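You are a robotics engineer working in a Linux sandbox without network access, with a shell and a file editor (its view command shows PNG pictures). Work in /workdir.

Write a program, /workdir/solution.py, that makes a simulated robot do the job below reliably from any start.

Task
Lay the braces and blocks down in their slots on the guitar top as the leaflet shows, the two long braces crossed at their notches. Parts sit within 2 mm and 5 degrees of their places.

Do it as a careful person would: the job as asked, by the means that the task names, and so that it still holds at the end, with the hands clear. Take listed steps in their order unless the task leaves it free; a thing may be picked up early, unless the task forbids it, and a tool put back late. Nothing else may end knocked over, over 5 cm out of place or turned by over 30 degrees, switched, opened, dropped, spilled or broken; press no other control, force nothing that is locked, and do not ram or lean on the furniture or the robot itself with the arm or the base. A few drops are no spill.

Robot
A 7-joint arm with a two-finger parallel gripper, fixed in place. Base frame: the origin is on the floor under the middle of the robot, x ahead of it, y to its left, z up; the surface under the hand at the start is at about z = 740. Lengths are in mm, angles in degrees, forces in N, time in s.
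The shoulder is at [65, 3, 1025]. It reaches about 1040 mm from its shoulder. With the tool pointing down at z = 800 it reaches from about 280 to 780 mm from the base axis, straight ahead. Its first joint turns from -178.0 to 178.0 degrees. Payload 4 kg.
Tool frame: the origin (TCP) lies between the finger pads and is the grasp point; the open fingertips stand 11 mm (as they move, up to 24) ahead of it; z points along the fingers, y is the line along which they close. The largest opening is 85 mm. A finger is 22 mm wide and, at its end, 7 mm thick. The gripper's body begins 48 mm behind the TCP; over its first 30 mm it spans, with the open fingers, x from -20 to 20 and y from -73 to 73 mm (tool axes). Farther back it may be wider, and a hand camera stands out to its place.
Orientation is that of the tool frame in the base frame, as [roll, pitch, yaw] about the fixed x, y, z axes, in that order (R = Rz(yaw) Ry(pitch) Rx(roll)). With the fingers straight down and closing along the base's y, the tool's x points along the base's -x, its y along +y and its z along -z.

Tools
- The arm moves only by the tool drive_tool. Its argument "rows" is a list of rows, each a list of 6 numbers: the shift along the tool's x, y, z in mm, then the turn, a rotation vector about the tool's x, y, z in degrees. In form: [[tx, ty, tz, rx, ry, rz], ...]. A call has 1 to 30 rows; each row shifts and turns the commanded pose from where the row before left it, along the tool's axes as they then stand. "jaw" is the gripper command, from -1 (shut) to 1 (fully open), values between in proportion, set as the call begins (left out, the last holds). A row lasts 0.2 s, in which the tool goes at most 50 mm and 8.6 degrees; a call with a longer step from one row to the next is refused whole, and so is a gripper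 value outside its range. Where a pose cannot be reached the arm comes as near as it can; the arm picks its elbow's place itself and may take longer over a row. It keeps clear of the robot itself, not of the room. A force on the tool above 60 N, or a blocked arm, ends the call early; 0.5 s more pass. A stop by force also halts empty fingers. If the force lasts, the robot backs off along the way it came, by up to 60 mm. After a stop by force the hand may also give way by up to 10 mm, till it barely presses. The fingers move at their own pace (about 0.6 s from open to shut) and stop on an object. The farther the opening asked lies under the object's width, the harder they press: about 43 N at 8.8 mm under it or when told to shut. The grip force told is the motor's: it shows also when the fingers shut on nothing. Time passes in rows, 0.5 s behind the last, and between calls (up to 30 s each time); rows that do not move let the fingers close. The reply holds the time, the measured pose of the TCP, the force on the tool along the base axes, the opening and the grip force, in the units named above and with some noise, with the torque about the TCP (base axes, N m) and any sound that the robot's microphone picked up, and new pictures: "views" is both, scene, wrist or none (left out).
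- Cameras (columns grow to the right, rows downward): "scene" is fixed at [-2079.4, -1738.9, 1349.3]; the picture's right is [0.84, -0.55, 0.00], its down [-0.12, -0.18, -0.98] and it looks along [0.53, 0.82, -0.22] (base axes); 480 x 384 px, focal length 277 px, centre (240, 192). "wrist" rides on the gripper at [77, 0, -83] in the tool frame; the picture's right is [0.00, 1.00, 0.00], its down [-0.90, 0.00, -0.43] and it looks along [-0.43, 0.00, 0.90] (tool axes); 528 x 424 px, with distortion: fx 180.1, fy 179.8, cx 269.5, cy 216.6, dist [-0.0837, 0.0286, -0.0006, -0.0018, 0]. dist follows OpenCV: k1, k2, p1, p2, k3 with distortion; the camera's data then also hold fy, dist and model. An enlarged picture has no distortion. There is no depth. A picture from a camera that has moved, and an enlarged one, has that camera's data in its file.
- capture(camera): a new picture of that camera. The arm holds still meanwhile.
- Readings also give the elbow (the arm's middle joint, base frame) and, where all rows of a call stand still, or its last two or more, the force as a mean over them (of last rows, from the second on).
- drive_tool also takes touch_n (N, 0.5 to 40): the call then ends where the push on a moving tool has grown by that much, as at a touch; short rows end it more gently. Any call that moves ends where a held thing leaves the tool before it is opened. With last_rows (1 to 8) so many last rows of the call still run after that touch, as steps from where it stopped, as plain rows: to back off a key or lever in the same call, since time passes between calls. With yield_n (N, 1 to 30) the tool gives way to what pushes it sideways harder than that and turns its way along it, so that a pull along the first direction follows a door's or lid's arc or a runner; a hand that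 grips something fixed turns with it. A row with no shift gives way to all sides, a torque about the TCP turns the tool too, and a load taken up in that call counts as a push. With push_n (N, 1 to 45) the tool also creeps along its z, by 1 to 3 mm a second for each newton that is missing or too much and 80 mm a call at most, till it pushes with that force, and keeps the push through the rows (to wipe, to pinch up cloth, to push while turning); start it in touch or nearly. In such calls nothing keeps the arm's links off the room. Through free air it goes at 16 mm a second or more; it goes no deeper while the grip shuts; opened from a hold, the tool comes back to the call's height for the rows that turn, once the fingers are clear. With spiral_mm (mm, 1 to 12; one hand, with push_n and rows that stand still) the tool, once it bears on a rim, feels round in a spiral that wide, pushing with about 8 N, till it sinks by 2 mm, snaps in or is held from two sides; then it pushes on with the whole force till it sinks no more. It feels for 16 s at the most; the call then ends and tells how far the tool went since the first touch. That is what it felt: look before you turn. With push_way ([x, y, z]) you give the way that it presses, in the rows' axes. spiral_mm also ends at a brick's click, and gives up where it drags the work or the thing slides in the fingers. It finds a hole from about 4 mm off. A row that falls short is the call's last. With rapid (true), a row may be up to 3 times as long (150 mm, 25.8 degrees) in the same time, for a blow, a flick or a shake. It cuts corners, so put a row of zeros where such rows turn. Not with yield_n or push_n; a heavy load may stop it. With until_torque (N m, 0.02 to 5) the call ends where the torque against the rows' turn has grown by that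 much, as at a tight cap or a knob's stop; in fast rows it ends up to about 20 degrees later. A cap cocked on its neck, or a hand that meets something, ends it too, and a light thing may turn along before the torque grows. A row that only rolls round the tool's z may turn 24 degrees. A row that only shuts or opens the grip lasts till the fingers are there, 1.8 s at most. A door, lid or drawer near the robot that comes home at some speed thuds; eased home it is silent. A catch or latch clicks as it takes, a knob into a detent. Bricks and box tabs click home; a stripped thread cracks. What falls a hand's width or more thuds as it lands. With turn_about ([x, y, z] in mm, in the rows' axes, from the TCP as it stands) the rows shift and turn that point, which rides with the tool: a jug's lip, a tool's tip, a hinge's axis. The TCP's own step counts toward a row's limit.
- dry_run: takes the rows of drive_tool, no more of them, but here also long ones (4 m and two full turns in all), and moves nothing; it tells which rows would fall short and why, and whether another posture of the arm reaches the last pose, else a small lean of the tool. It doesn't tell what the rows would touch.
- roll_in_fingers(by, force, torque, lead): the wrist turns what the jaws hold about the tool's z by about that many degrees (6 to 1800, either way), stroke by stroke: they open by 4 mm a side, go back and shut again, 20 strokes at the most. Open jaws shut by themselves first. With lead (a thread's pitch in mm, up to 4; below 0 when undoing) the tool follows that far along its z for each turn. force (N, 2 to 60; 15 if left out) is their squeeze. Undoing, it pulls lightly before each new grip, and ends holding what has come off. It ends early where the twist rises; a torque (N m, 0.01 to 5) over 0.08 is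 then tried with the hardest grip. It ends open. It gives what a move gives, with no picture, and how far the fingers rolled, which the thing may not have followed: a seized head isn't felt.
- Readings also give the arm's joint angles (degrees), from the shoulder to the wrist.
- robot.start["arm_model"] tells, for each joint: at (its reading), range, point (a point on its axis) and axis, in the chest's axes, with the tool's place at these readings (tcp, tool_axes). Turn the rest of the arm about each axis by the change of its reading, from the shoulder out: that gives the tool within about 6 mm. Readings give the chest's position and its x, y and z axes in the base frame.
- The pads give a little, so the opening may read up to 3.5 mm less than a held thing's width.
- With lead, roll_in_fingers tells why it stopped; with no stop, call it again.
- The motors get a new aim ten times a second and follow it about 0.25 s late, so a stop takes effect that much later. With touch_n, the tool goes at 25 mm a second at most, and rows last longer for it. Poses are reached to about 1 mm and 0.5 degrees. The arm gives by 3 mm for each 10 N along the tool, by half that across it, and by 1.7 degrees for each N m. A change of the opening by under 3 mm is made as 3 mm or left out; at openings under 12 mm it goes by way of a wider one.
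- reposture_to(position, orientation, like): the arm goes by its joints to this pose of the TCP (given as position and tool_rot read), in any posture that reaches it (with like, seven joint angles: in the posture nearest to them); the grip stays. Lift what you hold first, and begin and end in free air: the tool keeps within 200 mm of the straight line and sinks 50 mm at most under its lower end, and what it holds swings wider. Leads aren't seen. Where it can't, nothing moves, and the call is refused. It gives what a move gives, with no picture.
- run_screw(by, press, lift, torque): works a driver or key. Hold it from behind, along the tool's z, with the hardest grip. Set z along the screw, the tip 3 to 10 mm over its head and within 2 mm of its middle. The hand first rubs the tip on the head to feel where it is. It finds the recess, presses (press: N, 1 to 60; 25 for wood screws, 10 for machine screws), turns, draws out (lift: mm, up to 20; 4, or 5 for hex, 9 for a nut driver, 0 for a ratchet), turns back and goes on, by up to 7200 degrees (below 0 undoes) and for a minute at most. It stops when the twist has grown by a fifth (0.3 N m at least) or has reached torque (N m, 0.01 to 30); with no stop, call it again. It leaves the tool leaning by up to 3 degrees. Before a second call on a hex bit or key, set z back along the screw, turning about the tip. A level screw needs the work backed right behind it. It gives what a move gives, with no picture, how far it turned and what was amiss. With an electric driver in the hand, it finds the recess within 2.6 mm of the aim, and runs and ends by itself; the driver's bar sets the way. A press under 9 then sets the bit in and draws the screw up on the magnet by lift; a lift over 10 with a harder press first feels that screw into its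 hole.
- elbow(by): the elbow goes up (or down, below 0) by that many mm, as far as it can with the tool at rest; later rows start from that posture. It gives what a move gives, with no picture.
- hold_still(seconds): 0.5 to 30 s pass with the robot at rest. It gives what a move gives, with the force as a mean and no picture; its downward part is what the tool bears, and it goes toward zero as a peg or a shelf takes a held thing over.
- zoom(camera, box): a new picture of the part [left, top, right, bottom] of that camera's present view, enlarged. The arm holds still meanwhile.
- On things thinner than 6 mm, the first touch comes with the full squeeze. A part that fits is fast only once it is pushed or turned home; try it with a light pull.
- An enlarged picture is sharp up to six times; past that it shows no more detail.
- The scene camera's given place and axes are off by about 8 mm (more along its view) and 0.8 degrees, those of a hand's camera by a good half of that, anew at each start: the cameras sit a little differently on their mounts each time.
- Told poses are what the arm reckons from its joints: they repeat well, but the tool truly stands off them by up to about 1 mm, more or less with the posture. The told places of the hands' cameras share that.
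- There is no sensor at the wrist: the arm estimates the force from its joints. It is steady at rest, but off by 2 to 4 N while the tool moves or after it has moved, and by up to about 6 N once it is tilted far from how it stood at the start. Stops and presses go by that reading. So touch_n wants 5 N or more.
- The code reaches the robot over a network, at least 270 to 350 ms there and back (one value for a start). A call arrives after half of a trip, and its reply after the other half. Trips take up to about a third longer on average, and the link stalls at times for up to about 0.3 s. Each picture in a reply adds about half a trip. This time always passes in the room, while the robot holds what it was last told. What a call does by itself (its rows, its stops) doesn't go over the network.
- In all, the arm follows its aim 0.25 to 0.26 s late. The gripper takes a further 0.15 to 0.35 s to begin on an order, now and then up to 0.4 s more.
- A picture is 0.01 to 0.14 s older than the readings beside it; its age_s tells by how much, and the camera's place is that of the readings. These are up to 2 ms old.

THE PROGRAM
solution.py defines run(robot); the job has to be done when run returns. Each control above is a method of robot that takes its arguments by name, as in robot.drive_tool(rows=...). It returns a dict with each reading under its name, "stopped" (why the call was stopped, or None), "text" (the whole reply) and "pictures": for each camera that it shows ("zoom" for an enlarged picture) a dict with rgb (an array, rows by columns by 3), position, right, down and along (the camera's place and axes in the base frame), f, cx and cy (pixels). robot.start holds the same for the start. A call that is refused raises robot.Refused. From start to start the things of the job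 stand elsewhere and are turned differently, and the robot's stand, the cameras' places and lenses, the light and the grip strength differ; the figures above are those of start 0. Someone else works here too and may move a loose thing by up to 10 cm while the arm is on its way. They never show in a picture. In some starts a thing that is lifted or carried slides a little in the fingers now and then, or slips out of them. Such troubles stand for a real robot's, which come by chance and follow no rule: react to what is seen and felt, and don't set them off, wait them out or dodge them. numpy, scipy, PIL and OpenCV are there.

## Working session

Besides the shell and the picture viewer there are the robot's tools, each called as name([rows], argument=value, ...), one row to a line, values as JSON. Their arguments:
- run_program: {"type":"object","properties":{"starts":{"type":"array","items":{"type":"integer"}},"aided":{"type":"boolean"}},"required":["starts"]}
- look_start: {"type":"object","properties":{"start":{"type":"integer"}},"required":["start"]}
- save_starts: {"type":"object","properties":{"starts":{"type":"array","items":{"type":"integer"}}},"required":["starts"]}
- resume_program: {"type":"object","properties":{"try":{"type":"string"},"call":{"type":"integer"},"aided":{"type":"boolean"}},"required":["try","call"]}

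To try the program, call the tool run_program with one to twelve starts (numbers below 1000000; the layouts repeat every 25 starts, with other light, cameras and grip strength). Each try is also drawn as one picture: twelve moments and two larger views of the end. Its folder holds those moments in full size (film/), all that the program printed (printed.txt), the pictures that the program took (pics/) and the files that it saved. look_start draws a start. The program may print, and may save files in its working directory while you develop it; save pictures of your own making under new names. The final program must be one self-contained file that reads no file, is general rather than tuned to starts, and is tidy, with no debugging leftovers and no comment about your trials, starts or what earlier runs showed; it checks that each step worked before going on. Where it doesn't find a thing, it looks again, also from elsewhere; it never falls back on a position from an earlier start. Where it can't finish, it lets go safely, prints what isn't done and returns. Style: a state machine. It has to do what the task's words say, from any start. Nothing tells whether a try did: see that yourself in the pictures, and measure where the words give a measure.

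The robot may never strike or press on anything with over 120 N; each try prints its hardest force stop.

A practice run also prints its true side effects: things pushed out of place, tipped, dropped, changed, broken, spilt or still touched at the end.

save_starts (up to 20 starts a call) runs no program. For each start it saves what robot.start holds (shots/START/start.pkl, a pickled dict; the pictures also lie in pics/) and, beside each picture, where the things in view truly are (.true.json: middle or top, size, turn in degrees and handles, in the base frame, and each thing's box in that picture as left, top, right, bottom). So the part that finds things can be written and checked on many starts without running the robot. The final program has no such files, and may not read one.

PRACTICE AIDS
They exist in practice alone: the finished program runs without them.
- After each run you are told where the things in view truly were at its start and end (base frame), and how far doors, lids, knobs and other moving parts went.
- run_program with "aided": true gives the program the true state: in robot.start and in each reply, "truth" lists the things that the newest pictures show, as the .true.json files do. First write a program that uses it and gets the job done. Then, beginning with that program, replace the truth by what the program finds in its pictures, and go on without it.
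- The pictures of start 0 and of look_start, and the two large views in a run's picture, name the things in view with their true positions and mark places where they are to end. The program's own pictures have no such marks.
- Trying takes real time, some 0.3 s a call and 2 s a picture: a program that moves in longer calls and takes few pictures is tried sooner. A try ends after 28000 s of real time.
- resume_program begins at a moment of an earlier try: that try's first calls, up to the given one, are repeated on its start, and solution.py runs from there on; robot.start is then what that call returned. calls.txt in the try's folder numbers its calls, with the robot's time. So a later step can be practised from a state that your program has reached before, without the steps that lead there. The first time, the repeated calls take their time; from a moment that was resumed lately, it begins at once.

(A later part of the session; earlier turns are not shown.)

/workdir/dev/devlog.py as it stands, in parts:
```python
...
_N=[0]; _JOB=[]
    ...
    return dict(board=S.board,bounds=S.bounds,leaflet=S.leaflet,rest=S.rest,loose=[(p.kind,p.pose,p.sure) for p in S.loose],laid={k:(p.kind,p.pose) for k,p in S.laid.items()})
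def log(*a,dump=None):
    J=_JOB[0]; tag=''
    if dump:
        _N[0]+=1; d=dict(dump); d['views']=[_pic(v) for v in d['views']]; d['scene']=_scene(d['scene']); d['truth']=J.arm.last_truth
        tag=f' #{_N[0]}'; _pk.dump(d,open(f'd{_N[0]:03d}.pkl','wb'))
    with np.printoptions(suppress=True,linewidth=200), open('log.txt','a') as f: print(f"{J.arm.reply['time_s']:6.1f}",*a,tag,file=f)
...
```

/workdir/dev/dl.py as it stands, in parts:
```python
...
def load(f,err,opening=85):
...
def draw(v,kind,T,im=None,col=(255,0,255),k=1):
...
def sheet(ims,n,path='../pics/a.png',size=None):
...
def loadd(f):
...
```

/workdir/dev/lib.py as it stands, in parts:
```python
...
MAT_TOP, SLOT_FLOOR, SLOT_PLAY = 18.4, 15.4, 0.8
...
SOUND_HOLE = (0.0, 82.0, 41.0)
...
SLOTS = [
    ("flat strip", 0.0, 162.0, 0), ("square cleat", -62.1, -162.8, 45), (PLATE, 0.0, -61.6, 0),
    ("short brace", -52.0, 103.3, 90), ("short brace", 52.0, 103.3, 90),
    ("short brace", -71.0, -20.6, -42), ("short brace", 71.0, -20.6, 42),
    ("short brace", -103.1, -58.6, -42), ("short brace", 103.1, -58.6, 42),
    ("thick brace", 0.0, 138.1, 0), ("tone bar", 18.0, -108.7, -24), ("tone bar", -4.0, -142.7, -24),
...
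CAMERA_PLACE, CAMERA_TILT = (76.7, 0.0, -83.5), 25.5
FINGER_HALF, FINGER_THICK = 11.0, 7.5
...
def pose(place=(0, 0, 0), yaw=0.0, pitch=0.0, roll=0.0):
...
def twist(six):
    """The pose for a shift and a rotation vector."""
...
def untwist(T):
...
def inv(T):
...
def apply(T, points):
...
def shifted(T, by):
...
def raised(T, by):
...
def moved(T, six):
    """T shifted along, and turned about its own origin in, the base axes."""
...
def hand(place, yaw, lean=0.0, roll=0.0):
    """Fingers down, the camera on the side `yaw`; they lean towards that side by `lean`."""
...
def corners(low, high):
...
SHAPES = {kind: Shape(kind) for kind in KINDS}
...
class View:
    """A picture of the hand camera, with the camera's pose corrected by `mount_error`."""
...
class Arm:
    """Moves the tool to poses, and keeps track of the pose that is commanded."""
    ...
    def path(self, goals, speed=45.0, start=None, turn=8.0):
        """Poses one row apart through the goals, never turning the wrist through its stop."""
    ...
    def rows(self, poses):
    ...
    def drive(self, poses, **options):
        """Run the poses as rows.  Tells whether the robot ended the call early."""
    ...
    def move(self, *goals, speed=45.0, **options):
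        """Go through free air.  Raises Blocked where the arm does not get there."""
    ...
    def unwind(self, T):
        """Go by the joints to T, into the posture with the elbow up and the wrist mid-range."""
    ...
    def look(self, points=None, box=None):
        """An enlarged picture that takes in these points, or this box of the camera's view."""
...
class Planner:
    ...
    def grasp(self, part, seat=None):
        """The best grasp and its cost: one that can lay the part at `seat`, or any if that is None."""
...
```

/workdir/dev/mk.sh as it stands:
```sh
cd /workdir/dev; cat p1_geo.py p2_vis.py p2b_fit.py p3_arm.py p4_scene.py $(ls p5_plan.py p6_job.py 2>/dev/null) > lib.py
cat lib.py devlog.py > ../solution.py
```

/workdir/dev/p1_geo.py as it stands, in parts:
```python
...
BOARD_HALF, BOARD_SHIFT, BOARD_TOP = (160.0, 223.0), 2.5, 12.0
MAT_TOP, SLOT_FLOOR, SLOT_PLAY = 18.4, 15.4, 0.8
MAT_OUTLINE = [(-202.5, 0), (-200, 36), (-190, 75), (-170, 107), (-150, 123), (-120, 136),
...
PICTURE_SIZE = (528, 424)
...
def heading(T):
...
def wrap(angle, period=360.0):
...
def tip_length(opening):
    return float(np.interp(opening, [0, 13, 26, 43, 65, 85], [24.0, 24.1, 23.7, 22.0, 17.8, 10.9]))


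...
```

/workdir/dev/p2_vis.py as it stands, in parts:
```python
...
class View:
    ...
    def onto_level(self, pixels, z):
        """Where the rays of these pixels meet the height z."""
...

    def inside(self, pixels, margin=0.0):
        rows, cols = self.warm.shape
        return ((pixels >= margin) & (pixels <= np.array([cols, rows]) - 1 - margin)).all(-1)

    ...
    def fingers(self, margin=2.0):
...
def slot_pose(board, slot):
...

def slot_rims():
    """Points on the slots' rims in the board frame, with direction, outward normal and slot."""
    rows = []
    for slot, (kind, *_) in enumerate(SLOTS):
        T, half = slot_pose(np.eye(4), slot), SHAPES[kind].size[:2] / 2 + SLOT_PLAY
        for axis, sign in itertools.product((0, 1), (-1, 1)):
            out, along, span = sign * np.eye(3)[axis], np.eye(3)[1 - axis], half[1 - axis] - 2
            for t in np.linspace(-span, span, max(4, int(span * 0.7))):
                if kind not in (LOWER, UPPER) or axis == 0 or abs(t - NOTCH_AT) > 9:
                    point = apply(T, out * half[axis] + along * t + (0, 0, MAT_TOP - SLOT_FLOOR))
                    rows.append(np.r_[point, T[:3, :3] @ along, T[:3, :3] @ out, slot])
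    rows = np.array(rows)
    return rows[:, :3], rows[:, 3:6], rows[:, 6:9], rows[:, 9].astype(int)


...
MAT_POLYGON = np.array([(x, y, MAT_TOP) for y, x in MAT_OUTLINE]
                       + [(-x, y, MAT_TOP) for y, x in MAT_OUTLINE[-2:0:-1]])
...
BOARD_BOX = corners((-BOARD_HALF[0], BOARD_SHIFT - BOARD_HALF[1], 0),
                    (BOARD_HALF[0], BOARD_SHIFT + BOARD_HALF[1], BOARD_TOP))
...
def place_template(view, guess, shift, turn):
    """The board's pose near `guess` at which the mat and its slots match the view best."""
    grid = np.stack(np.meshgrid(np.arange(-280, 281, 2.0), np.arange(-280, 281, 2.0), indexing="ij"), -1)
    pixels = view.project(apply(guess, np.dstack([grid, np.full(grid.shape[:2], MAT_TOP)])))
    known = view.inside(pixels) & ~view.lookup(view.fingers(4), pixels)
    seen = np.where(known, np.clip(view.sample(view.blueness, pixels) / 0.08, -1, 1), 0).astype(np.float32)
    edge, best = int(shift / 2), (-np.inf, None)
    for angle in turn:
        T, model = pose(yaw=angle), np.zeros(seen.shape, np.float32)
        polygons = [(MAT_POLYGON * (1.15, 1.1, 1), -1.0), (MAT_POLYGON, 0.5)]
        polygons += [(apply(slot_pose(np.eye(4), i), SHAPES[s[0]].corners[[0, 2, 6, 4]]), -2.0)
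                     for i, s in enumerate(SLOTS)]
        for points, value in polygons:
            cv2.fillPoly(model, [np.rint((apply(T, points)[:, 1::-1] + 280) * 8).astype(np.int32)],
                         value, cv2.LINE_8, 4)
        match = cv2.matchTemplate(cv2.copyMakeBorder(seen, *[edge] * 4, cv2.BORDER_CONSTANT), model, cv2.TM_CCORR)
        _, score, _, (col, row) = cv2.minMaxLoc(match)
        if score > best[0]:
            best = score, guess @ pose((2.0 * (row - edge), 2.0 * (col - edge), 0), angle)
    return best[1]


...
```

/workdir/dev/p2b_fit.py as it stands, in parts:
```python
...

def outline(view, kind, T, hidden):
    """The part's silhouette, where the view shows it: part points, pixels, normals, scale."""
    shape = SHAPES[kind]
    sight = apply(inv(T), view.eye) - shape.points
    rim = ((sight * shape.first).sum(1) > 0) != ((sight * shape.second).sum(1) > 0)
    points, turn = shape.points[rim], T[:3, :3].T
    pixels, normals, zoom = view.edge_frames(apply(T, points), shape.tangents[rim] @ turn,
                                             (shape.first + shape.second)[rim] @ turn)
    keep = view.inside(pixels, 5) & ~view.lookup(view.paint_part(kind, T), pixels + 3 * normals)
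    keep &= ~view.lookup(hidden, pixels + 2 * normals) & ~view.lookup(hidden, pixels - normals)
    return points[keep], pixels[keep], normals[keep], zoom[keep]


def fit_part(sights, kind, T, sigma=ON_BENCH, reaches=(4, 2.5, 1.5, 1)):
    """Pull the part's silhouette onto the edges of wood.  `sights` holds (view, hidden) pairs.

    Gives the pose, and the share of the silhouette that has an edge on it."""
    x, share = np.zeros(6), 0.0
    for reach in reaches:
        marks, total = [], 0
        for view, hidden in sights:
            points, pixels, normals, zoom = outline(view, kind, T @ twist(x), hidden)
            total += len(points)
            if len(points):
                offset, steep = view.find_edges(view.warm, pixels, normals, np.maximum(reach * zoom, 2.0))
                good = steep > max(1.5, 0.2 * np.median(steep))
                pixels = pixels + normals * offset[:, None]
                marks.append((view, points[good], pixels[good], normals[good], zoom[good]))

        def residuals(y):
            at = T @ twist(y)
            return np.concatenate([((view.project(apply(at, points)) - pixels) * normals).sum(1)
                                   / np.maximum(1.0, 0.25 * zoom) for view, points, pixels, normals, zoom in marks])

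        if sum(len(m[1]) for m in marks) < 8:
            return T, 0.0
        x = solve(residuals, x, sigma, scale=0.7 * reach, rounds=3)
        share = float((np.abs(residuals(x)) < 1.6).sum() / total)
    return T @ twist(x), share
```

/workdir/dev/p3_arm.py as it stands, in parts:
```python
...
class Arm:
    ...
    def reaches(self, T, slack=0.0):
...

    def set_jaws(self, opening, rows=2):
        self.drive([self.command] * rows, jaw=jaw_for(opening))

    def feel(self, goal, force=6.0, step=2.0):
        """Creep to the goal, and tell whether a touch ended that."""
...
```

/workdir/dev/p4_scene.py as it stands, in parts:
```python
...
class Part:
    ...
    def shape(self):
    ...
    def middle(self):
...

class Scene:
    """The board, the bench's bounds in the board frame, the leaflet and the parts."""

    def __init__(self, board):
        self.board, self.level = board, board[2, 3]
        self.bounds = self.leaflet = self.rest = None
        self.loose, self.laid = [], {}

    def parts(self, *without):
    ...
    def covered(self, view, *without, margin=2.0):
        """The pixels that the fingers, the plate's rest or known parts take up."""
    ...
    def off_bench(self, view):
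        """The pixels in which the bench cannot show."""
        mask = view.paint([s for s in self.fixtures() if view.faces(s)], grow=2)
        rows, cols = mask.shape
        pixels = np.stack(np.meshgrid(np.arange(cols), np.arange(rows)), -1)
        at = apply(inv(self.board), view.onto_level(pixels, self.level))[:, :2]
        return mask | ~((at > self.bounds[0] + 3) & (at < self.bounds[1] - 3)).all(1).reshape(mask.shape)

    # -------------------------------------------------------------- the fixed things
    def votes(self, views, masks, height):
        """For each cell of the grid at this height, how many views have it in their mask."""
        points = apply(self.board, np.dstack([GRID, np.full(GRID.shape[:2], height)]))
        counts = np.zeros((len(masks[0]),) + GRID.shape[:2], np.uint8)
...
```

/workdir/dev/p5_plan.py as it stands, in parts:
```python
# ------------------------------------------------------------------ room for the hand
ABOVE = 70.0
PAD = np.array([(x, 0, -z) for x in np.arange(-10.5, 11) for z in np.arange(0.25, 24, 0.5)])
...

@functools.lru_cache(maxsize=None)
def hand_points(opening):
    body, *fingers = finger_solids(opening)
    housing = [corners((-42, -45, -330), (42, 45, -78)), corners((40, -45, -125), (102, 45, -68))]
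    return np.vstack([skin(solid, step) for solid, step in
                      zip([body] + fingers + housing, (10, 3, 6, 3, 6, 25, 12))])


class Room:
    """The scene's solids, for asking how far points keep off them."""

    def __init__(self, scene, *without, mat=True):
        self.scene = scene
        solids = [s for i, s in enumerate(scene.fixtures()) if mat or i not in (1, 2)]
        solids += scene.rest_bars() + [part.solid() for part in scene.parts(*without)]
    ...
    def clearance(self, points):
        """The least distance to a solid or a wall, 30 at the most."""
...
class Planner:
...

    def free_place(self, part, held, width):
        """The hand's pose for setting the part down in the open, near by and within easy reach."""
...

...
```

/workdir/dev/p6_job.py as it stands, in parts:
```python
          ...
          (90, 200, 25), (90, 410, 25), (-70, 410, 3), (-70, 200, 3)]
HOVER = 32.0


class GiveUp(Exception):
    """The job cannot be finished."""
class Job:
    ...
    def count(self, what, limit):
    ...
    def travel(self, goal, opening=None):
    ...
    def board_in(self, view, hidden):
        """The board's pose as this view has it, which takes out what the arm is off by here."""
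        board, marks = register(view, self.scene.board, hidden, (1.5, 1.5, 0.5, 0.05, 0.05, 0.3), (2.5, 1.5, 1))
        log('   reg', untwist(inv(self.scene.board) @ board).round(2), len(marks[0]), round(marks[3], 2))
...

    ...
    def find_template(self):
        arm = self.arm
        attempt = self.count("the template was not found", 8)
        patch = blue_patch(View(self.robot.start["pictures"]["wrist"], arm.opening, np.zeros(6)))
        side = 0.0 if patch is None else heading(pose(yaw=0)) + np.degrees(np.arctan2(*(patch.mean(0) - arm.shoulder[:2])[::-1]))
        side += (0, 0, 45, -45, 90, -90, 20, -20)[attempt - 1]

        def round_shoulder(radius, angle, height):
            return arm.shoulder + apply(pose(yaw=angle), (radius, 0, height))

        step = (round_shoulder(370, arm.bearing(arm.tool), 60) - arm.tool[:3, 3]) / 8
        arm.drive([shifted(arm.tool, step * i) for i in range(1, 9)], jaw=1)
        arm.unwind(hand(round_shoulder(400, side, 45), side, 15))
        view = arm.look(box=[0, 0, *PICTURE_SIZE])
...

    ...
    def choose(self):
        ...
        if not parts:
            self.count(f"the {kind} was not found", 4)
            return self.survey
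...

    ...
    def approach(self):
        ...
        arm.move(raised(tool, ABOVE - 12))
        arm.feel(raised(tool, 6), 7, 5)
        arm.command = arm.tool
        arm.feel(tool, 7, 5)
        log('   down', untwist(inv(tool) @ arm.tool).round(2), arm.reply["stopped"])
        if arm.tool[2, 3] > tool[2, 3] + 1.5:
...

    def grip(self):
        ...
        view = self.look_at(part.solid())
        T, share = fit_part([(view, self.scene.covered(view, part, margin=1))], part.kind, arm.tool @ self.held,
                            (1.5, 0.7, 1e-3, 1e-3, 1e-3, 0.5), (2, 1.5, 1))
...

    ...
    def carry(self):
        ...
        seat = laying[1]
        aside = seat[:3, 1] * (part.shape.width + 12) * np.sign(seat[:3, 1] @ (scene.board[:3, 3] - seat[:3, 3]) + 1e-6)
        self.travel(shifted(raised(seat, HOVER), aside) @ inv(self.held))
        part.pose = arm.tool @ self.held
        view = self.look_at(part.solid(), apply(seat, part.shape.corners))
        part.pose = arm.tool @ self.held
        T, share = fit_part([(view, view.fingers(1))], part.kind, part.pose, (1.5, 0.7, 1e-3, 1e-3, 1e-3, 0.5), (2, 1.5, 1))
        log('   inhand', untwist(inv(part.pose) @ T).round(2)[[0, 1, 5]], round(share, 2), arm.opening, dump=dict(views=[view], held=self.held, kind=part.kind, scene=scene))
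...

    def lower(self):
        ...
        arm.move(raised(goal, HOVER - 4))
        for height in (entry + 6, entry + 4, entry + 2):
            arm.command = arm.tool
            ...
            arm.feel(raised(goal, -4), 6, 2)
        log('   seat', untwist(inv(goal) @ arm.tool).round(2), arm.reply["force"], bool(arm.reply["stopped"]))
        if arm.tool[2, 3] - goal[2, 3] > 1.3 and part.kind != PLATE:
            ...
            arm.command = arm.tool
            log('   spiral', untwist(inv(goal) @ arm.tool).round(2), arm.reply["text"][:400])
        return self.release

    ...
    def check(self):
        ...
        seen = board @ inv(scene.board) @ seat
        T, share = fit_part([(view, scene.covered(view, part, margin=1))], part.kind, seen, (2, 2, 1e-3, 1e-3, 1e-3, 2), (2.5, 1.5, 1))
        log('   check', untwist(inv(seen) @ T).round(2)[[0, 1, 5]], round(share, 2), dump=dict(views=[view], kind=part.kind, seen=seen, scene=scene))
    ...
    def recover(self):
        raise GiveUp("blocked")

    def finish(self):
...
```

```bash
cd /workdir/dev; cat > x_fine.py <<'E'
import pickle
def run(robot):
    arm=Arm(robot); rng=np.random.default_rng(0); out=[]
    T=arm.tool.copy(); d=(np.array([430,0,1085.])-T[:3,3])/6; arm.drive([shifted(T,d*i) for i in range(1,7)])
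    arm.unwind(hand((450,0,1000),0,0))
    for P,yaw in (((400,-150,860),-30),):
      for mode in ('plain','lateral','big','turn'):
        arm.drive(arm.path([hand(np.array(P)+(20,20,40),yaw+5),hand(P,yaw)])); base=arm.command; out.append((mode,None,None,None))
        for i in range(10):
            lat=np.r_[rng.uniform(-.6,.6,2),0,0,0,rng.uniform(-.3,.3)] if mode!='plain' else np.zeros(6)
            g=moved(raised(base,-2.5*i),lat)
            if mode=='big': arm.drive([raised(g,10),raised(g,10),g],views='wrist')
            elif mode=='turn': h=moved(g,np.array([0,0,2,0,0,1.5])); arm.drive([h,h,g],views='wrist')
            else: arm.drive([g],views='wrist')
            out.append((mode,g,(arm.tool,View(arm.reply['pictures']['wrist'],0,np.zeros(6)).tool),lat))
    pickle.dump(out,open('o.pkl','wb'))
E
cat lib.py x_fine.py > ../solution.py
cat > t13.py <<'E'
from dl import *
o=pickle.load(open(sorted(glob.glob('../runs/*/o.pkl'))[-1],'rb')); rows=[]
def show():
    if rows:
        R=np.array(rows); print(m,'reading-cam sd',R[:,12:].std(0).round(2)); 
        for k,n in ((0,'x'),(1,'y'),(2,'z'),(3,'rx'),(5,'yaw')): print('  ',n,' '.join(f'{v:5.2f}' for v in R[:,k]),' slope',np.polyfit(R[:,6+k],R[:,k],1)[0].round(2) if R[:,6+k].any() else '')
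for mode,g,T,q in o:
    if g is None: show(); rows=[]; m=mode; continue
    rows.append(np.r_[T[1][:3,3]-g[:3,3],untwist(T[1]@inv(g))[3:],q,T[0][:3,3]-T[1][:3,3]])
show()
E
```

```text
(no output)
```

run_program(starts=[0], aided=true)

```text
start 0: the program ran to its end; ended at 75 s after 46 calls; force stops 0; side effects: none; picture: runs/012_start0/film.png
truly, at the start (base frame, mm): long lower brace middle [588.0, -111.0, 748.0], turned -47.0 degrees; long upper brace middle [209.0, -448.0, 748.0], turned -47.0 degrees; thick brace middle [651.0, -109.0, 749.0], turned -36.0 degrees; tone bar middle [347.0, -633.0, 747.0], turned -59.0 degrees; short brace middle [679.0, -3.0, 745.0], turned -22.0 degrees; short brace middle [684.0, -62.0, 745.0], turned -41.0 degrees; short brace middle [731.0, -114.0, 745.0], turned -30.0 degrees; flat strip middle [799.0, -31.0, 744.0], turned -34.0 degrees; neck block middle [375.0, -753.0, 760.0], turned 104.0 degrees; bridge plate middle [566.0, 33.0, 752.0], turned -46.0 degrees; plate rest middle [566.0, 33.0, 745.0], turned -46.0 degrees
truly, at the end (base frame, mm): long lower brace middle [588.0, -111.0, 748.0], turned -47.0 degrees; long upper brace middle [209.0, -448.0, 748.0], turned -47.0 degrees; thick brace middle [651.0, -109.0, 749.0], turned -36.0 degrees; neck block middle [375.0, -753.0, 760.0], turned 104.0 degrees; bridge plate middle [566.0, 33.0, 752.0], turned -46.0 degrees; square cleat middle [86.0, -423.0, 743.0], turned -10.0 degrees; plate rest middle [566.0, 33.0, 745.0], turned -46.0 degrees
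```

```bash
cd /workdir/dev; python3 t13.py
```

```text
plain reading-cam sd [0.16 0.13 0.18]
   x  0.66  1.40  0.98  0.92  1.03  1.06  1.35  1.42  1.09  1.46  slope 
   y  0.74  0.60  0.74  0.63  0.84  0.79  0.72  0.82  0.95  0.94  slope 
   z -0.20 -0.55 -0.31 -0.67 -0.28 -0.42 -0.50 -0.18 -0.94 -0.20  slope 
   rx  0.24  0.22  0.23  0.25  0.25  0.23  0.23  0.25  0.26  0.25  slope 
   yaw -0.12 -0.11 -0.13 -0.11 -0.12 -0.09 -0.11 -0.09 -0.11 -0.11  slope 
lateral reading-cam sd [0.14 0.1  0.13]
   x  0.48  0.97  0.95  0.75  0.97  1.30  0.97  0.57  1.26  1.09  slope -0.01
   y  0.94  0.52  0.34  0.41  0.69  0.17  0.76  0.60  0.57  0.56  slope -0.49
   z -0.77 -0.85 -0.24 -0.96 -0.15 -1.17 -0.46 -0.97 -0.45 -0.45  slope 
   rx  0.04  0.04  0.05  0.10  0.05  0.05  0.05  0.05  0.06  0.04  slope 
   yaw -0.11 -0.14  0.07 -0.12 -0.05  0.08 -0.10  0.00 -0.21  0.03  slope 0.01
big reading-cam sd [0.18 0.12 0.17]
   x  0.96  0.92  1.93  1.66  1.74  1.46  1.63  1.54  1.20  1.55  slope -0.33
   y  0.55  1.01  0.59  1.12  0.93  1.17  1.03  0.39  0.62  0.84  slope -0.2
   z -0.62 -0.66 -0.97 -0.73 -0.93 -1.09 -0.30 -0.66 -0.39 -1.45  slope 
   rx -0.08 -0.10 -0.09 -0.07 -0.09 -0.10 -0.11 -0.10 -0.11 -0.09  slope 
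   yaw  0.15  0.08 -0.29  0.06  0.04 -0.10 -0.21 -0.28  0.02 -0.25  slope -0.25
turn reading-cam sd [0.13 0.14 0.19]
   x  1.54  1.07  1.10  1.09  1.01  1.53  1.12  0.99  1.46  1.21  slope -0.05
   y  1.46  1.06  0.47  0.80  0.40  0.50  0.16  0.74  0.46 -0.04  slope -0.28
   z -0.61 -1.25 -1.31 -1.30 -0.89 -1.28 -0.79 -0.77 -0.49 -1.21  slope 
   rx -0.07 -0.06 -0.08 -0.11 -0.10 -0.15 -0.15 -0.19 -0.20  0.04  slope 
   yaw -0.22 -0.15  0.02 -0.05 -0.12  0.13 -0.04  0.00 -0.02 -0.22  slope 0.36
```

```bash
cd /workdir/dev; python3 - <<'E'
s=open('p3_arm.py').read()
s=s.replace('''    def set_jaws''','''    def trust(self, share):
        """Take that share of the difference between command and reading for a lasting one."""
        self.command = self.command @ twist(share * untwist(inv(self.command) @ self.tool))

    def descend(self, goal, heights):
        """Come down on the goal by stages, averaging out the arm's errors.  Tells of a touch."""
        for stage, height in enumerate(heights):
            if self.feel(raised(goal, height), 7, 5):
                return True
            self.trust(1 / (stage + 1))
        return False

    def set_jaws''')
open('p3_arm.py','w').write(s)

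s=open('p4_scene.py').read()
s=s.replace('''    # -------------------------------------------------------------- the fixed things
''','''    def plain(self, points, own_slot=None):
        """How far points at the mat's height keep off any wood of the board, in mm."""
        cells = np.rint(apply(inv(self.board), points)[:, :2] + 300).astype(int).clip(0, 599)
        return plain_map(own_slot)[cells[:, 0], cells[:, 1]]

    def wooden(self, view, own_slot=None):
        """The pixels in which wood of the board may show, against which a part does not stand out."""
        return (self.plain(view.on_level(self.level + MAT_TOP), own_slot) < 1.5).reshape(view.warm.shape)

    # -------------------------------------------------------------- the fixed things
''')
s=s.replace('''        rows, cols = mask.shape
        pixels = np.stack(np.meshgrid(np.arange(cols), np.arange(rows)), -1)
        at = apply(inv(self.board), view.onto_level(pixels, self.level))[:, :2]
''','''        at = apply(inv(self.board), view.on_level(self.level))[:, :2]
''')
s=s.replace('''class Scene:''','''@functools.lru_cache(maxsize=None)
def plain_map(own_slot):
    """The distance from the board's wood on a grid of millimetres round the board's middle."""
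    plain = np.ones((600, 600), np.uint8)
    around = np.radians(np.arange(0, 360, 10))
    hole = SOUND_HOLE[:2] + SOUND_HOLE[2] * np.c_[np.cos(around), np.sin(around)]
    polygons = [(BOARD_BOX[[0, 2, 6, 4]] * 1.02, 0), (MAT_POLYGON * 0.985, 1), (hole, 0)]
    polygons += [(slot_outline(slot), 0) for slot in range(len(SLOTS)) if slot != own_slot]
    for points, value in polygons:
        cv2.fillPoly(plain, [np.rint((points[:, 1::-1] + 300) * 16).astype(np.int32)], value, cv2.LINE_8, 4)
    return cv2.distanceTransform(plain, cv2.DIST_L2, 3)


class Scene:''')
open('p4_scene.py','w').write(s)

s=open('p2_vis.py').read()
s=s.replace('''    def inside(self''','''    def on_level(self, z):
        rows, cols = self.warm.shape
        return self.onto_level(np.stack(np.meshgrid(np.arange(cols), np.arange(rows)), -1), z)

    def inside(self''')
s=s.replace('''def slot_rims():''','''def slot_outline(slot):
    return apply(slot_pose(np.eye(4), slot), SHAPES[SLOTS[slot][0]].corners[[0, 2, 6, 4]])


def slot_rims():''')
s=s.replace('''        polygons += [(apply(slot_pose(np.eye(4), i), SHAPES[s[0]].corners[[0, 2, 6, 4]]), -2.0)
                     for i, s in enumerate(SLOTS)]
''','''        polygons += [(slot_outline(slot), -2.0) for slot in range(len(SLOTS))]
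''')
open('p2_vis.py','w').write(s)

s=open('p2b_fit.py').read()
s=s.replace("def outline(view, kind, T, hidden):","def outline(view, kind, T, hidden, above=-1.0):")
s=s.replace("((sight * shape.second).sum(1) > 0)\n","((sight * shape.second).sum(1) > 0)\n    rim &= shape.points[:, 2] > above\n")
s=s.replace("reaches=(4, 2.5, 1.5, 1)):","reaches=(4, 2.5, 1.5, 1), above=-1.0):").replace("T @ twist(x), hidden)","T @ twist(x), hidden, above)")
open('p2b_fit.py','w').write(s)

s=open('p5_plan.py').read()
s=s.replace('''    def free_place''','''    def hover(self, part, held, seat):
        """The hand's pose beside the slot in which the camera has the part against plain ground."""
        room, options = Room(self.scene, part), []
        seen = part.shape.points[apply(held, part.shape.points)[:, 0] > -FINGER_HALF]
        ahead = apply(held, seen)[:, 0]
        for along, side, aside in itertools.product((0, 8, -8, 16, -16), (1, -1), (10, 16, 22, 28)):
            T = raised(seat, HOVER) @ pose((along, side * (part.shape.width + aside), 0))
            tool, points = T @ inv(held), apply(T, seen)
            eye = apply(tool, CAMERA_PLACE)
            behind = eye + (points - eye) * (self.scene.level + MAT_TOP - eye[2]) / (points[:, 2:] - eye[2])
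            plain = np.minimum(self.scene.plain(behind), 5.0)
            if self.arm.reaches(tool) and room.clearance(points) > 8:
                worth = 2 * plain[ahead > ahead.max() - 2].mean() + plain.mean()
                options.append((worth - (abs(along) + aside) / 20, tool))
        return max(options, key=lambda option: option[0], default=(0, raised(seat, ABOVE) @ inv(held)))[1]

    def free_place''')
s=s.replace("ABOVE = 70.0","ABOVE, HOVER = 70.0, 32.0")
open('p5_plan.py','w').write(s)

s=open('p6_job.py').read()
s=s.replace("HOVER = 32.0\n","")
a=s.index("        aside = seat[:3, 1]"); b=s.index("        part.pose = arm.tool @ self.held\n        view")
s=s[:a]+"        self.travel(self.planner.hover(part, self.held, seat))\n"+s[b:]
s=s.replace("fit_part([(view, view.fingers(1))], part.kind","fit_part([(view, view.fingers(1) | scene.wooden(view))], part.kind")
s=s.replace("fit_part([(view, self.scene.covered(view, part, margin=1))]","fit_part([(view, self.scene.covered(view, part, margin=1) | self.scene.wooden(view))]")
s=s.replace("scene.covered(view, part, margin=1))], part.kind, seen, (2, 2, 1e-3, 1e-3, 1e-3, 2), (2.5, 1.5, 1))","scene.covered(view, part, margin=1) | scene.wooden(view, self.slot))], part.kind, seen, (2, 2, 1e-3, 1e-3, 1e-3, 2), (2.5, 1.5, 1), 3.5)")
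a=s.index("        for height in (entry + 6"); b=s.index("        log('   seat'")
s=s[:a]+'''        if not arm.descend(goal, (entry + 8, entry + 6, entry + 4, entry + 2)):
            log('   step', untwist(inv(raised(goal, entry + 2)) @ arm.tool).round(2))
            arm.feel(raised(goal, -4), 6, 2)
'''+s[b:]
s=s.replace('''        arm.feel(raised(tool, 6), 7, 5)
        arm.command = arm.tool
        arm.feel(tool, 7, 5)
''','''        arm.descend(tool, (7, 4, 0))
''')
open('p6_job.py','w').write(s)
E
sh mk.sh
```

```text
(no output)
```

run_program(starts=[0], aided=true)

```text
start 0: the program ran to its end; ended at 607 s after 345 calls; force stops 0; side effects: none; picture: runs/013_start0/film.png
truly, at the start (base frame, mm): long lower brace middle [588.0, -111.0, 748.0], turned -47.0 degrees; long upper brace middle [209.0, -448.0, 748.0], turned -47.0 degrees; thick brace middle [651.0, -109.0, 749.0], turned -36.0 degrees; tone bar middle [347.0, -633.0, 747.0], turned -59.0 degrees; short brace middle [679.0, -3.0, 745.0], turned -22.0 degrees; short brace middle [684.0, -62.0, 745.0], turned -41.0 degrees; short brace middle [731.0, -114.0, 745.0], turned -30.0 degrees; flat strip middle [799.0, -31.0, 744.0], turned -34.0 degrees; neck block middle [375.0, -753.0, 760.0], turned 104.0 degrees; bridge plate middle [566.0, 33.0, 752.0], turned -46.0 degrees; plate rest middle [566.0, 33.0, 745.0], turned -46.0 degrees
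truly, at the end (base frame, mm): long lower brace middle [415.0, -311.0, 763.0], turned -93.0 degrees; long upper brace middle [401.0, -297.0, 763.0], turned -177.0 degrees; thick brace middle [512.0, -201.0, 764.0], turned -45.0 degrees; tone bar middle [310.0, -397.0, 762.0], turned -69.0 degrees; tone bar middle [349.0, -388.0, 762.0], turned -69.0 degrees; short brace middle [449.0, -363.0, 760.0], turned -3.0 degrees; short brace middle [349.0, -261.0, 760.0], turned -87.0 degrees; short brace middle [450.0, -188.0, 760.0], turned 45.0 degrees; short brace middle [299.0, -266.0, 760.0], turned -87.0 degrees; short brace middle [445.0, -413.0, 760.0], turned -3.0 degrees; short brace middle [523.0, -261.0, 760.0], turned 45.0 degrees; flat strip middle [529.0, -183.0, 759.0], turned -45.0 degrees; neck block middle [547.0, -163.0, 775.0], turned 135.0 degrees; tail block middle [280.0, -432.0, 775.0], turned -45.0 degrees; bridge plate middle [370.0, -341.0, 757.0], turned -45.0 degrees; square cleat middle [255.0, -370.0, 758.0], turned 0.0 degrees
All braces and blocks lie in their slots.
```

```bash
cd /workdir; cut -c1-330 runs/013_start0/log.txt | grep -v "state\|  at \|down\|step" | sed 's/np.float64//g; s/  */ /g' | head -150
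```

```text
 39.1 level 740.0177243341503 [ 0.5 -6.74 -0.78 -0.76 -0.19 -0.41] 
 61.6 found 16 ['long l', 'bridge', 'square', 'long l', 'short ', 'thick ', 'short ', 'tail b', 'short ', 'flat s', 'tone b', 'short ', 'short ', 'tone b', 'short ', 'neck b'] #1
 61.6 SLOT 0 flat strip cost 0.5 ((28.0), (16.0), 1, True) [ 0. 6. -0.] 
 68.9 look [-0.56 0.42 0.11] 1.0 
 77.8 grip 16.0 42.6 [-0.9, -1.2, 0.7] 
 77.8 gripfit [-0.11 0.04 -0.09] 1.0 
 82.2 inhand [0.13 0.06 0.04] 1.0 16.0 #2
 82.2 reg [ 0.05 0.73 0.27 -0.03 -0.01 0.09] 277 0.99 
 92.1 seat [ 0.01 -0.46 0.51 -0.09 0.19 0.16] [-0.1, -0.9, 1.0] True 
 95.7 reg [-0.14 0.5 0.29 0.05 -0.04 -0.04] 268 0.99 
 95.7 check [1.53 0.03 0.26] 0.95 #3
 95.7 SLOT 1 square cleat cost 0.1 ((29.0), (17.0), 1, True) [180. -0. 0.] 
 100.3 look [ -0.33 -1.24 -16.66] 0.97 
 109.9 grip 17.3 42.7 [-1.2, -1.3, 2.1] 
 109.9 gripfit [ 0.23 -0. -0. ] 0.5 
 113.7 inhand [0.11 0. 0.15] 0.62 17.3 #4
 113.7 reg [ 0.22 -0.8 0.85 0. 0. 0.05] 22 0.85 
 122.8 seat [ 0.18 -0.49 1.23 -0.2 -0.19 0.02] [-1.1, -1.5, 0.6] True 
 126.3 reg [ 0.11 -0.03 -0.87 -0.01 -0.01 -0.19] 39 0.97 
 126.3 check [-1.59 0.27 -0.08] 1.0 #5
 126.3 SLOT 2 bridge plate cost 2.2 ((34.0), (22.0), 1, True) [180. -0. 0.] 
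 130.7 look [ 0.14 -0.08 0.13] 0.97 
 139.6 grip 22.1 42.6 [-0.2, -1.9, 2.3] 
 139.6 gripfit [-0.08 -0.05 -0.15] 0.66 
 143.9 inhand [0.04 0.13 0.01] 0.67 22.1 #6
 143.9 reg [ 0.08 -0.08 -0.41 -0.04 -0.09 -0.1 ] 145 0.91 
 152.6 seat [ 0.24 0.15 -2.4 0.04 0.01 0.15] [-0.9, -1.3, 2.2] True 
 156.4 reg [-0.27 -0.2 -0.44 -0.06 -0.08 -0.02] 300 0.99 
 156.4 check [-0.57 -0.01 -0.01] 1.0 #7
 156.4 SLOT 3 short brace cost 0.4 ((19.0), (7.0), 1, True) [180. -0. 0.] 
 160.8 look [-0.14 -0.75 0.34] 0.99 
 169.5 grip 6.7 43.0 [-0.5, -1.7, 2.4] 
 169.5 gripfit [ 0.07 0.03 -0.06] 1.0 
 174.8 inhand [-0.01 -0.13 -0.05] 1.0 6.7 #8
 174.8 reg [-0.41 -0.17 0.3 0. -0.02 -0.05] 67 0.97 
 183.2 seat [-0.19 -0.4 -2.42 -0.08 -0.1 0.28] [1.0, -0.7, 1.7] True 
 200.7 spiral [ 1.29 0.23 1.18 0.32 0.2 -0.02] time_s: 200.7
position: [451.6, -188.2, 783.4]
tool_rot: [-179.7, -0.2, 44.9]
force: [-9.3, -6.1, 9.3]
mean force: [-2.69, -0.94, 8.3]
ft_torque: [0.4, -0.15, 0.13]
opening: 6.7
gripper_force: 42.8
joint angles: [-40.9, 41.0, -22.1, 107.2, 24.0, 36.6, 49.1]
elbow: [263.2, -184.0, 1344.1]
joints allow a turn about the tool's z of: [300.0, -160.0]
the tool went since the first touch: [1.6, 0.4, -3.5 
 204.7 reg [-0.14 0.33 1.21 -0. -0.01 -0.04] 122 1.0 
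 204.7 check [-1.71 -0.28 -0.09] 0.99 #9
 204.7 SLOT 4 short brace cost 0.5 ((19.0), (7.0), 1, True) [ 0. -0. 0.] 
 209.1 look [-0.08 0.36 0.05] 1.0 
 217.9 grip 6.7 43.3 [0.1, -0.3, 1.0] 
 217.9 gripfit [-0.02 -0.01 0.1 ] 0.92 
 222.6 inhand [ 0.03 -0.05 0.12] 0.96 6.7 #10
 222.6 reg [-0.88 0.3 0.42 0. 0.01 -0.15] 72 1.0 
 231.9 seat [ 0.21 0.17 1.14 -0.11 0.2 -0.05] [-1.3, -0.4, 2.1] True 
 235.5 reg [-0.25 0.19 -0.04 0.02 0.02 -0.06] 130 1.0 
 235.5 check [ 0.47 0.39 -0.17] 0.91 #11
 235.5 SLOT 5 short brace cost 0.2 ((19.0), (7.0), 1, True) [-0. -0. -0.] 
 239.9 look [-0.01 -0.03 -0.12] 0.99 
 248.9 grip 6.7 42.8 [-0.8, -0.3, 2.0] 
 248.9 gripfit [-0.03 0.04 -0.11] 0.81 
 253.7 inhand [-0.06 0.01 -0.1 ] 0.91 6.7 #12
 253.7 reg [-0.64 0.29 0.24 0.04 -0.03 -0. ] 86 1.0 
 262.7 seat [-0.18 -0.73 0.5 -0.25 -0.1 0.02] [-0.2, -1.0, 0.8] True 
 266.1 reg [ 0.06 -0.27 1.48 0.01 0.03 -0. ] 137 1.0 
 266.1 check [ 0.75 0.06 -0.13] 1.0 #13
 266.1 SLOT 6 short brace cost 0.2 ((19.0), (7.0), 1, True) [180. -0. 0.] 
 269.9 look [-0.28 -0.69 -0.53] 0.99 
 278.6 grip 6.7 42.6 [0.2, -1.9, 1.8] 
 278.6 gripfit [-0.14 0.08 -0.09] 0.79 
 283.4 inhand [ 0.15 -0.07 -0.05] 1.0 6.7 #14
 283.4 reg [-0.17 0.15 -0.3 0. 0. -0.11] 18 1.0 
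 292.4 seat [ 0.66 -0.13 0.01 -0.2 -0. 0.23] [-0.8, -0.5, 6.6] False 
 296.3 reg [-0.13 0. -0.09 0.01 0. -0.11] 120 0.97 
 296.3 check [-0.73 -0.31 -0.33] 1.0 #15
 296.3 SLOT 7 short brace cost 0.2 ((19.0), (7.0), 1, True) [-0. -0. 0.] 
 300.1 look [-0.29 0.38 -0.56] 0.99 
 309.0 grip 6.7 42.8 [0.2, -1.7, 1.3] 
 309.0 gripfit [0.01 0.07 0.03] 0.96 
 313.7 inhand [-0.19 -0.07 0.02] 1.0 6.7 #16
 313.7 reg [-0.86 0.36 -0.33 0.01 -0.01 0.02] 53 0.96 
 322.5 seat [ 0.05 -0.04 -0.52 0.09 0.1 -0.01] [-0.4, -1.1, 1.2] True 
 326.1 reg [-0.02 -0.26 0.83 0.01 0.01 -0.01] 89 1.0 
 326.1 check [ 0.84 -0.51 -0.24] 0.99 #17
 326.1 SLOT 8 short brace cost 0.6 ((19.0), (7.0), 1, True) [180. 6. 0.] 
 330.8 look [-0.14 -1.36 -0.39] 0.99 
 339.6 grip 7.2 43.0 [-0.1, -0.8, 1.6] 
 339.6 gripfit [ 0.16 0.06 -0.12] 1.0 
 344.1 inhand [ 0.07 -0.1 -0.07] 0.88 6.7 #18
 344.1 reg [ 0.11 0.48 -0.35 0. 0. -0.14] 19 1.0 
 353.1 seat [ 0.02 0.25 -0.09 -0.1 -0. -0.04] [-0.5, -2.2, 1.9] True 
 356.6 reg [ 0.14 -0.52 -0.58 0.01 -0.01 -0.14] 54 1.0 
 356.6 check [-0.47 -0.32 0.06] 0.76 #19
 356.6 SLOT 9 thick brace cost 2.0 ((24.0), (12.0), 1, True) [ 0. -0. -0.] 
 361.1 look [-0.48 0.38 0.06] 1.0 
 370.0 grip 12.0 42.6 [-0.9, -0.1, 0.6] 
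 370.0 gripfit [-0.35 0.04 -0.04] 1.0 
 373.8 inhand [ 0.04 0.03 -0.03] 1.0 12.0 #20
 373.8 reg [-0.17 0.38 0.32 -0. 0.02 0.06] 319 1.0 
 382.9 seat [0.45 0.11 1. 0.1 0.23 0.15] [0.1, -0.6, 1.5] True 
 386.3 reg [-0.37 0.5 0.59 -0.01 0.01 0.01] 246 0.99 
 386.3 check [ 0.61 -0.28 -0.12] 1.0 #21
 386.3 SLOT 10 tone bar cost 0.0 ((20.0), (8.0), 1, True) [180. -0. 0.] 
 390.7 look [ 0.56 -1.34 -0.15] 1.0 
 399.9 grip 8.0 42.9 [0.0, 0.0, 2.4] 
 399.9 gripfit [-0.09 0.1 -0.04] 0.97 
 403.9 inhand [-0.24 0.01 0.06] 1.0 8.0 #22
 403.9 reg [-0.33 -0.42 -0.61 -0.08 -0.02 0.07] 278 0.98 
 412.8 seat [ 0.62 -0.13 0.1 -0.04 0.05 0.07] [-1.9, -1.4, 1.9] True 
 416.2 reg [-0.05 -0.52 -0.56 -0.08 0. 0. ] 280 1.0 
 416.2 check [-1.01 0.13 -0.1 ] 1.0 #23
 416.2 SLOT 11 tone bar cost 0.1 ((20.0), (8.0), 1, True) [-0. -0. 0.] 
 420.0 look [0.35 1.06 0.02] 1.0 
 429.2 grip 8.0 43.2 [-0.3, -1.4, 0.1] 
 429.2 gripfit [-0.05 0.01 -0.17] 1.0 
 433.5 inhand [0.09 0. 0.03] 1.0 8.0 #24
 433.5 reg [ 0.28 -0.36 -0.3 0. -0.01 -0.08] 178 0.97 
 442.5 seat [ 0.35 0.04 0.21 0.09 -0.01 0.17] [-0.3, -0.9, 2.1] True 
 446.0 reg [-0.09 -0.25 -0.66 -0.05 0.01 -0.06] 170 1.0 
 446.0 check [ 0.75 -0.01 -0.14] 1.0 #25
 448.9 notch [0. 0. 0.81 0.02] 
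 454.3 notch [0.51 0.05 0.05 0.02] 
 454.3 SLOT 12 long lower brace cost 1.3 ((21.0), (9.0), 1, True) [180. -0. 0.] 
 458.1 look [0.36 0.49 0.09] 1.0 
 467.1 grip 8.8 43.1 [-0.2, -1.6, 1.8] 
 467.1 gripfit [ 0.39 -0.09 -0.06] 1.0 
 471.3 inhand [ 0.04 -0.1 -0.08] 1.0 8.8 #26
 471.3 reg [-0.41 -0.02 -0.07 -0.05 0.04 0.02] 213 0.98 
 480.4 seat [ 0.23 -0.31 0.33 0.07 0.09 -0.03] [-1.3, -1.4, 1.1] True 
 484.0 reg [-0.39 -0.15 -0.11 -0.02 0.02 -0.05] 171 0.98 
 484.0 check [-0.46 -0.02 0.15] 1.0 #27
 484.0 SLOT 13 long upper brace cost 2.1 ((21.0), (9.0), 1, True) [ 0. -0. -0.] 
 489.5 look [ 0.93 -0.44 0.09] 1.0 
 498.3 grip 8.8 43.3 [-1.4, -1.9, 0.6] 
 498.3 gripfit [-0.45 -0.09 -0.11] 1.0 
 507.8 inhand [-0.05 0.12 -0.07] 0.98 8.8 #28
 507.8 reg [-0.29 0.17 0.14 0.02 0.01 -0.02] 109 0.97 
 517.0 seat [ 0.33 -0.08 0.02 0.27 0.09 -0.03] [-0.5, -1.9, 0.7] True 
 520.4 reg [-0.54 -0.06 -0.03 0. 0. -0.08] 27 0.9 
 520.4 check [ 0.58 -0.84 0.21] 1.0 #29
 520.4 SLOT 14 tail block cost 0.3 ((27.0), (15.0), 1, True) [180. -0. 0.] 
 526.7 look [ 0.66 -0.01 0.78] 0.99 
 535.5 grip 14.7 42.7 [-0.2, -2.0, 0.2] 
 535.5 gripfit [ 0.46 -0.06 -0.13] 0.79 
 540.7 inhand [ 0.14 -0.02 -0.11] 1.0 14.7 #30
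 540.7 reg [-0.29 -0.53 -0.32 0.01 0.01 0.01] 47 0.98 
 550.0 seat [ 0.77 0.21 -0.17 -0.21 0.01 0.07] [-1.2, -2.4, 2.2] True 
 553.6 reg [ 0. 0. 0. 0. 0. -0.] 0 0.0 
```

```bash
cd /workdir/dev; tail -22 ../runs/013_start0/log.txt | grep -v "state\|  at \|down\|step"| cut -c1-200; grep -A4 "the tool went" ../runs/013_start0/log.txt | head -5; cat > t14.py <<'E'
from dl import *
row=[]
for n in (3,5,7,9,11,13,29,31):
    D=loadd(f'../runs/013_start0/d{n:03d}.pkl'); v=D['views'][0]; T=D['seen']
    row.append(cv2.resize(draw(v,D['kind'],T,k=2),(396,318),interpolation=cv2.INTER_AREA))
sheet(row,4)
E
python3 t14.py
```

```text
 581.7    seat [ 0.89  0.29 -3.44  0.06  0.   -0.17] [-0.4, -2.6, 2.5] True 
 599.2    spiral [-0.02  0.93 -4.06 -0.1   1.3   0.02] time_s: 599.2
position: [543.2, -159.0, 807.2]
tool_rot: [179.9, -19.8, -45.2]
force: [3.0, -4.0, 5.4]
mean force: [0.46, -2.57, 7.93]
ft_torque: [0.35, 0.25, 0.13]
opening: 28.0
gripper_force: 42.9
joint angles: [6.7, 38.2, 26.8, 112.0, -19.8, 16.8, -14.5]
elbow: [322.1, 25.1, 1353.9]
joints allow a turn about the tool's z of: [200.0, -270.0]
the tool went since the first touch: [-1.5, 0.5, 0.3]
 
 603.2    reg [ 0.24 -0.03 -0.44  0.   -0.    0.32] 38 1.0 
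 603.2    check [-0.01 -0.68 -0.15] 0.96  #33
the tool went since the first touch: [1.6, 0.4, -3.5 
 200.7 state release 
 204.7 state check 
 204.7    reg [-0.14  0.33  1.21 -0.   -0.01 -0.04] 122 1.0 
 204.7    check [-1.71 -0.28 -0.09] 0.99  #9
```

View /workdir/pics/a.png

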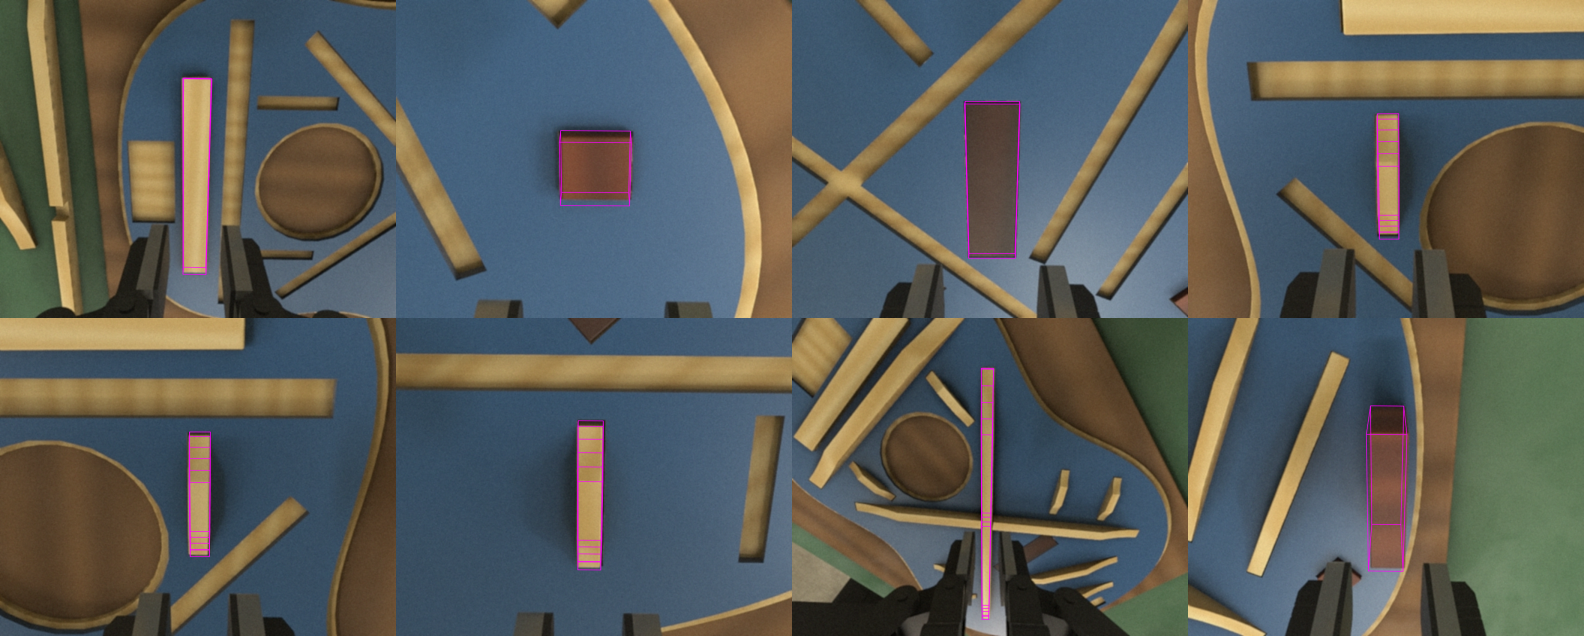

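```bash
cd /workdir/dev; grep -A16 "SLOT 15" ../runs/013_start0/log.txt | grep -v state | cut -c1-150; python3 - <<'E'
s=open('p1_geo.py').read()
s=s.replace("18.4, 15.4, 0.8","18.0, 15.0, 0.8").replace("[24.0, 24.1, 23.7, 22.0, 17.8, 10.9]","[24.3, 24.4, 24.0, 22.3, 18.1, 11.2]")
open('p1_geo.py','w').write(s)
s=open('p6_job.py').read()
s=s.replace("(1.5, 1.5, 0.5, 0.05, 0.05, 0.3)","(1.5, 1.5, 1e-3, 1e-3, 1e-3, 0.15)")
s=s.replace('''        raise GiveUp("blocked")
''','''        arm = self.arm
        self.count("the arm was blocked again and again", 12)
        log('   opening', arm.opening, arm.tool[:3, 3].round(), arm.reply["text"][-300:].replace("\\n", " | "))
        if self.held is not None and arm.opening > self.grasp.width - 4:
            return self.set_down
        self.held = None
        arm.command = arm.tool
        arm.move(raised(arm.tool, 40))
        arm.look(box=[0, 0, *PICTURE_SIZE])
        return self.survey
''')
s=s.replace('''arm.reply["text"][:400])''','''arm.reply["text"].split("the tool went")[-1][:150].replace("\\n", " | "))''')
s=s.replace('''self.count(f"the {kind} was not found", 4)''','''self.count(f"the {kind} was not found", 1)''')
open('p6_job.py','w').write(s)
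s=open('devlog.py').read()
s=s.replace('''tag=f' #{_N[0]}';''','''tag=f' #{_N[0]}'+_tr(J,d);''').replace("def log(","""def _tr(J,d):
    if 'held' not in d or not d['truth']: return ''
    m=J.part.middle; t=min(d['truth'],key=lambda t:np.linalg.norm(m-t['centre']))
    return f" truth {((t['centre']-m)@J.arm.tool[:3,:3]).round(1)} {wrap(t['yaw']-heading(J.part.pose),180):.0f} tilt {t.get('tilt')}"
def log(""")
open('devlog.py','w').write(s)
E
sh mk.sh
```

```text
 553.6 SLOT 15 neck block cost 4.4 (np.float64(40.0), np.float64(28.0), 1, True) [180.  18.   0.] 
 557.5    at [-63, 74, 28, 16, -24, 74, -6] model [729.  73. -10.] 
 557.5    look [ 0.69 -1.24  0.54] 0.99 
 564.9    down [-0.09 -0.4   0.2   0.26  0.2   0.43] None 
 566.9    grip 28.0 43.0 [0.0, -2.2, 1.1] 
 566.9    gripfit [ 0.39  0.04 -0.13] 0.86 
 572.8    at [14, 39, 32, 103, -19, 28, -20] model [469.  29. -59.] 
 572.8    inhand [-0.54  0.66  0.06] 0.68 28.0  #32
 572.8    reg [-0.58  1.03  0.3  -0.01  0.   -0.06] 35 1.0 
 579.9    step [-0.29  0.5  -0.57  0.03  0.   -0.07] 
 581.7    seat [ 0.89  0.29 -3.44  0.06  0.   -0.17] [-0.4, -2.6, 2.5] True 
 599.2    spiral [-0.02  0.93 -4.06 -0.1   1.3   0.02] time_s: 599.2
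position: [543.2, -159.0, 807.2]
```

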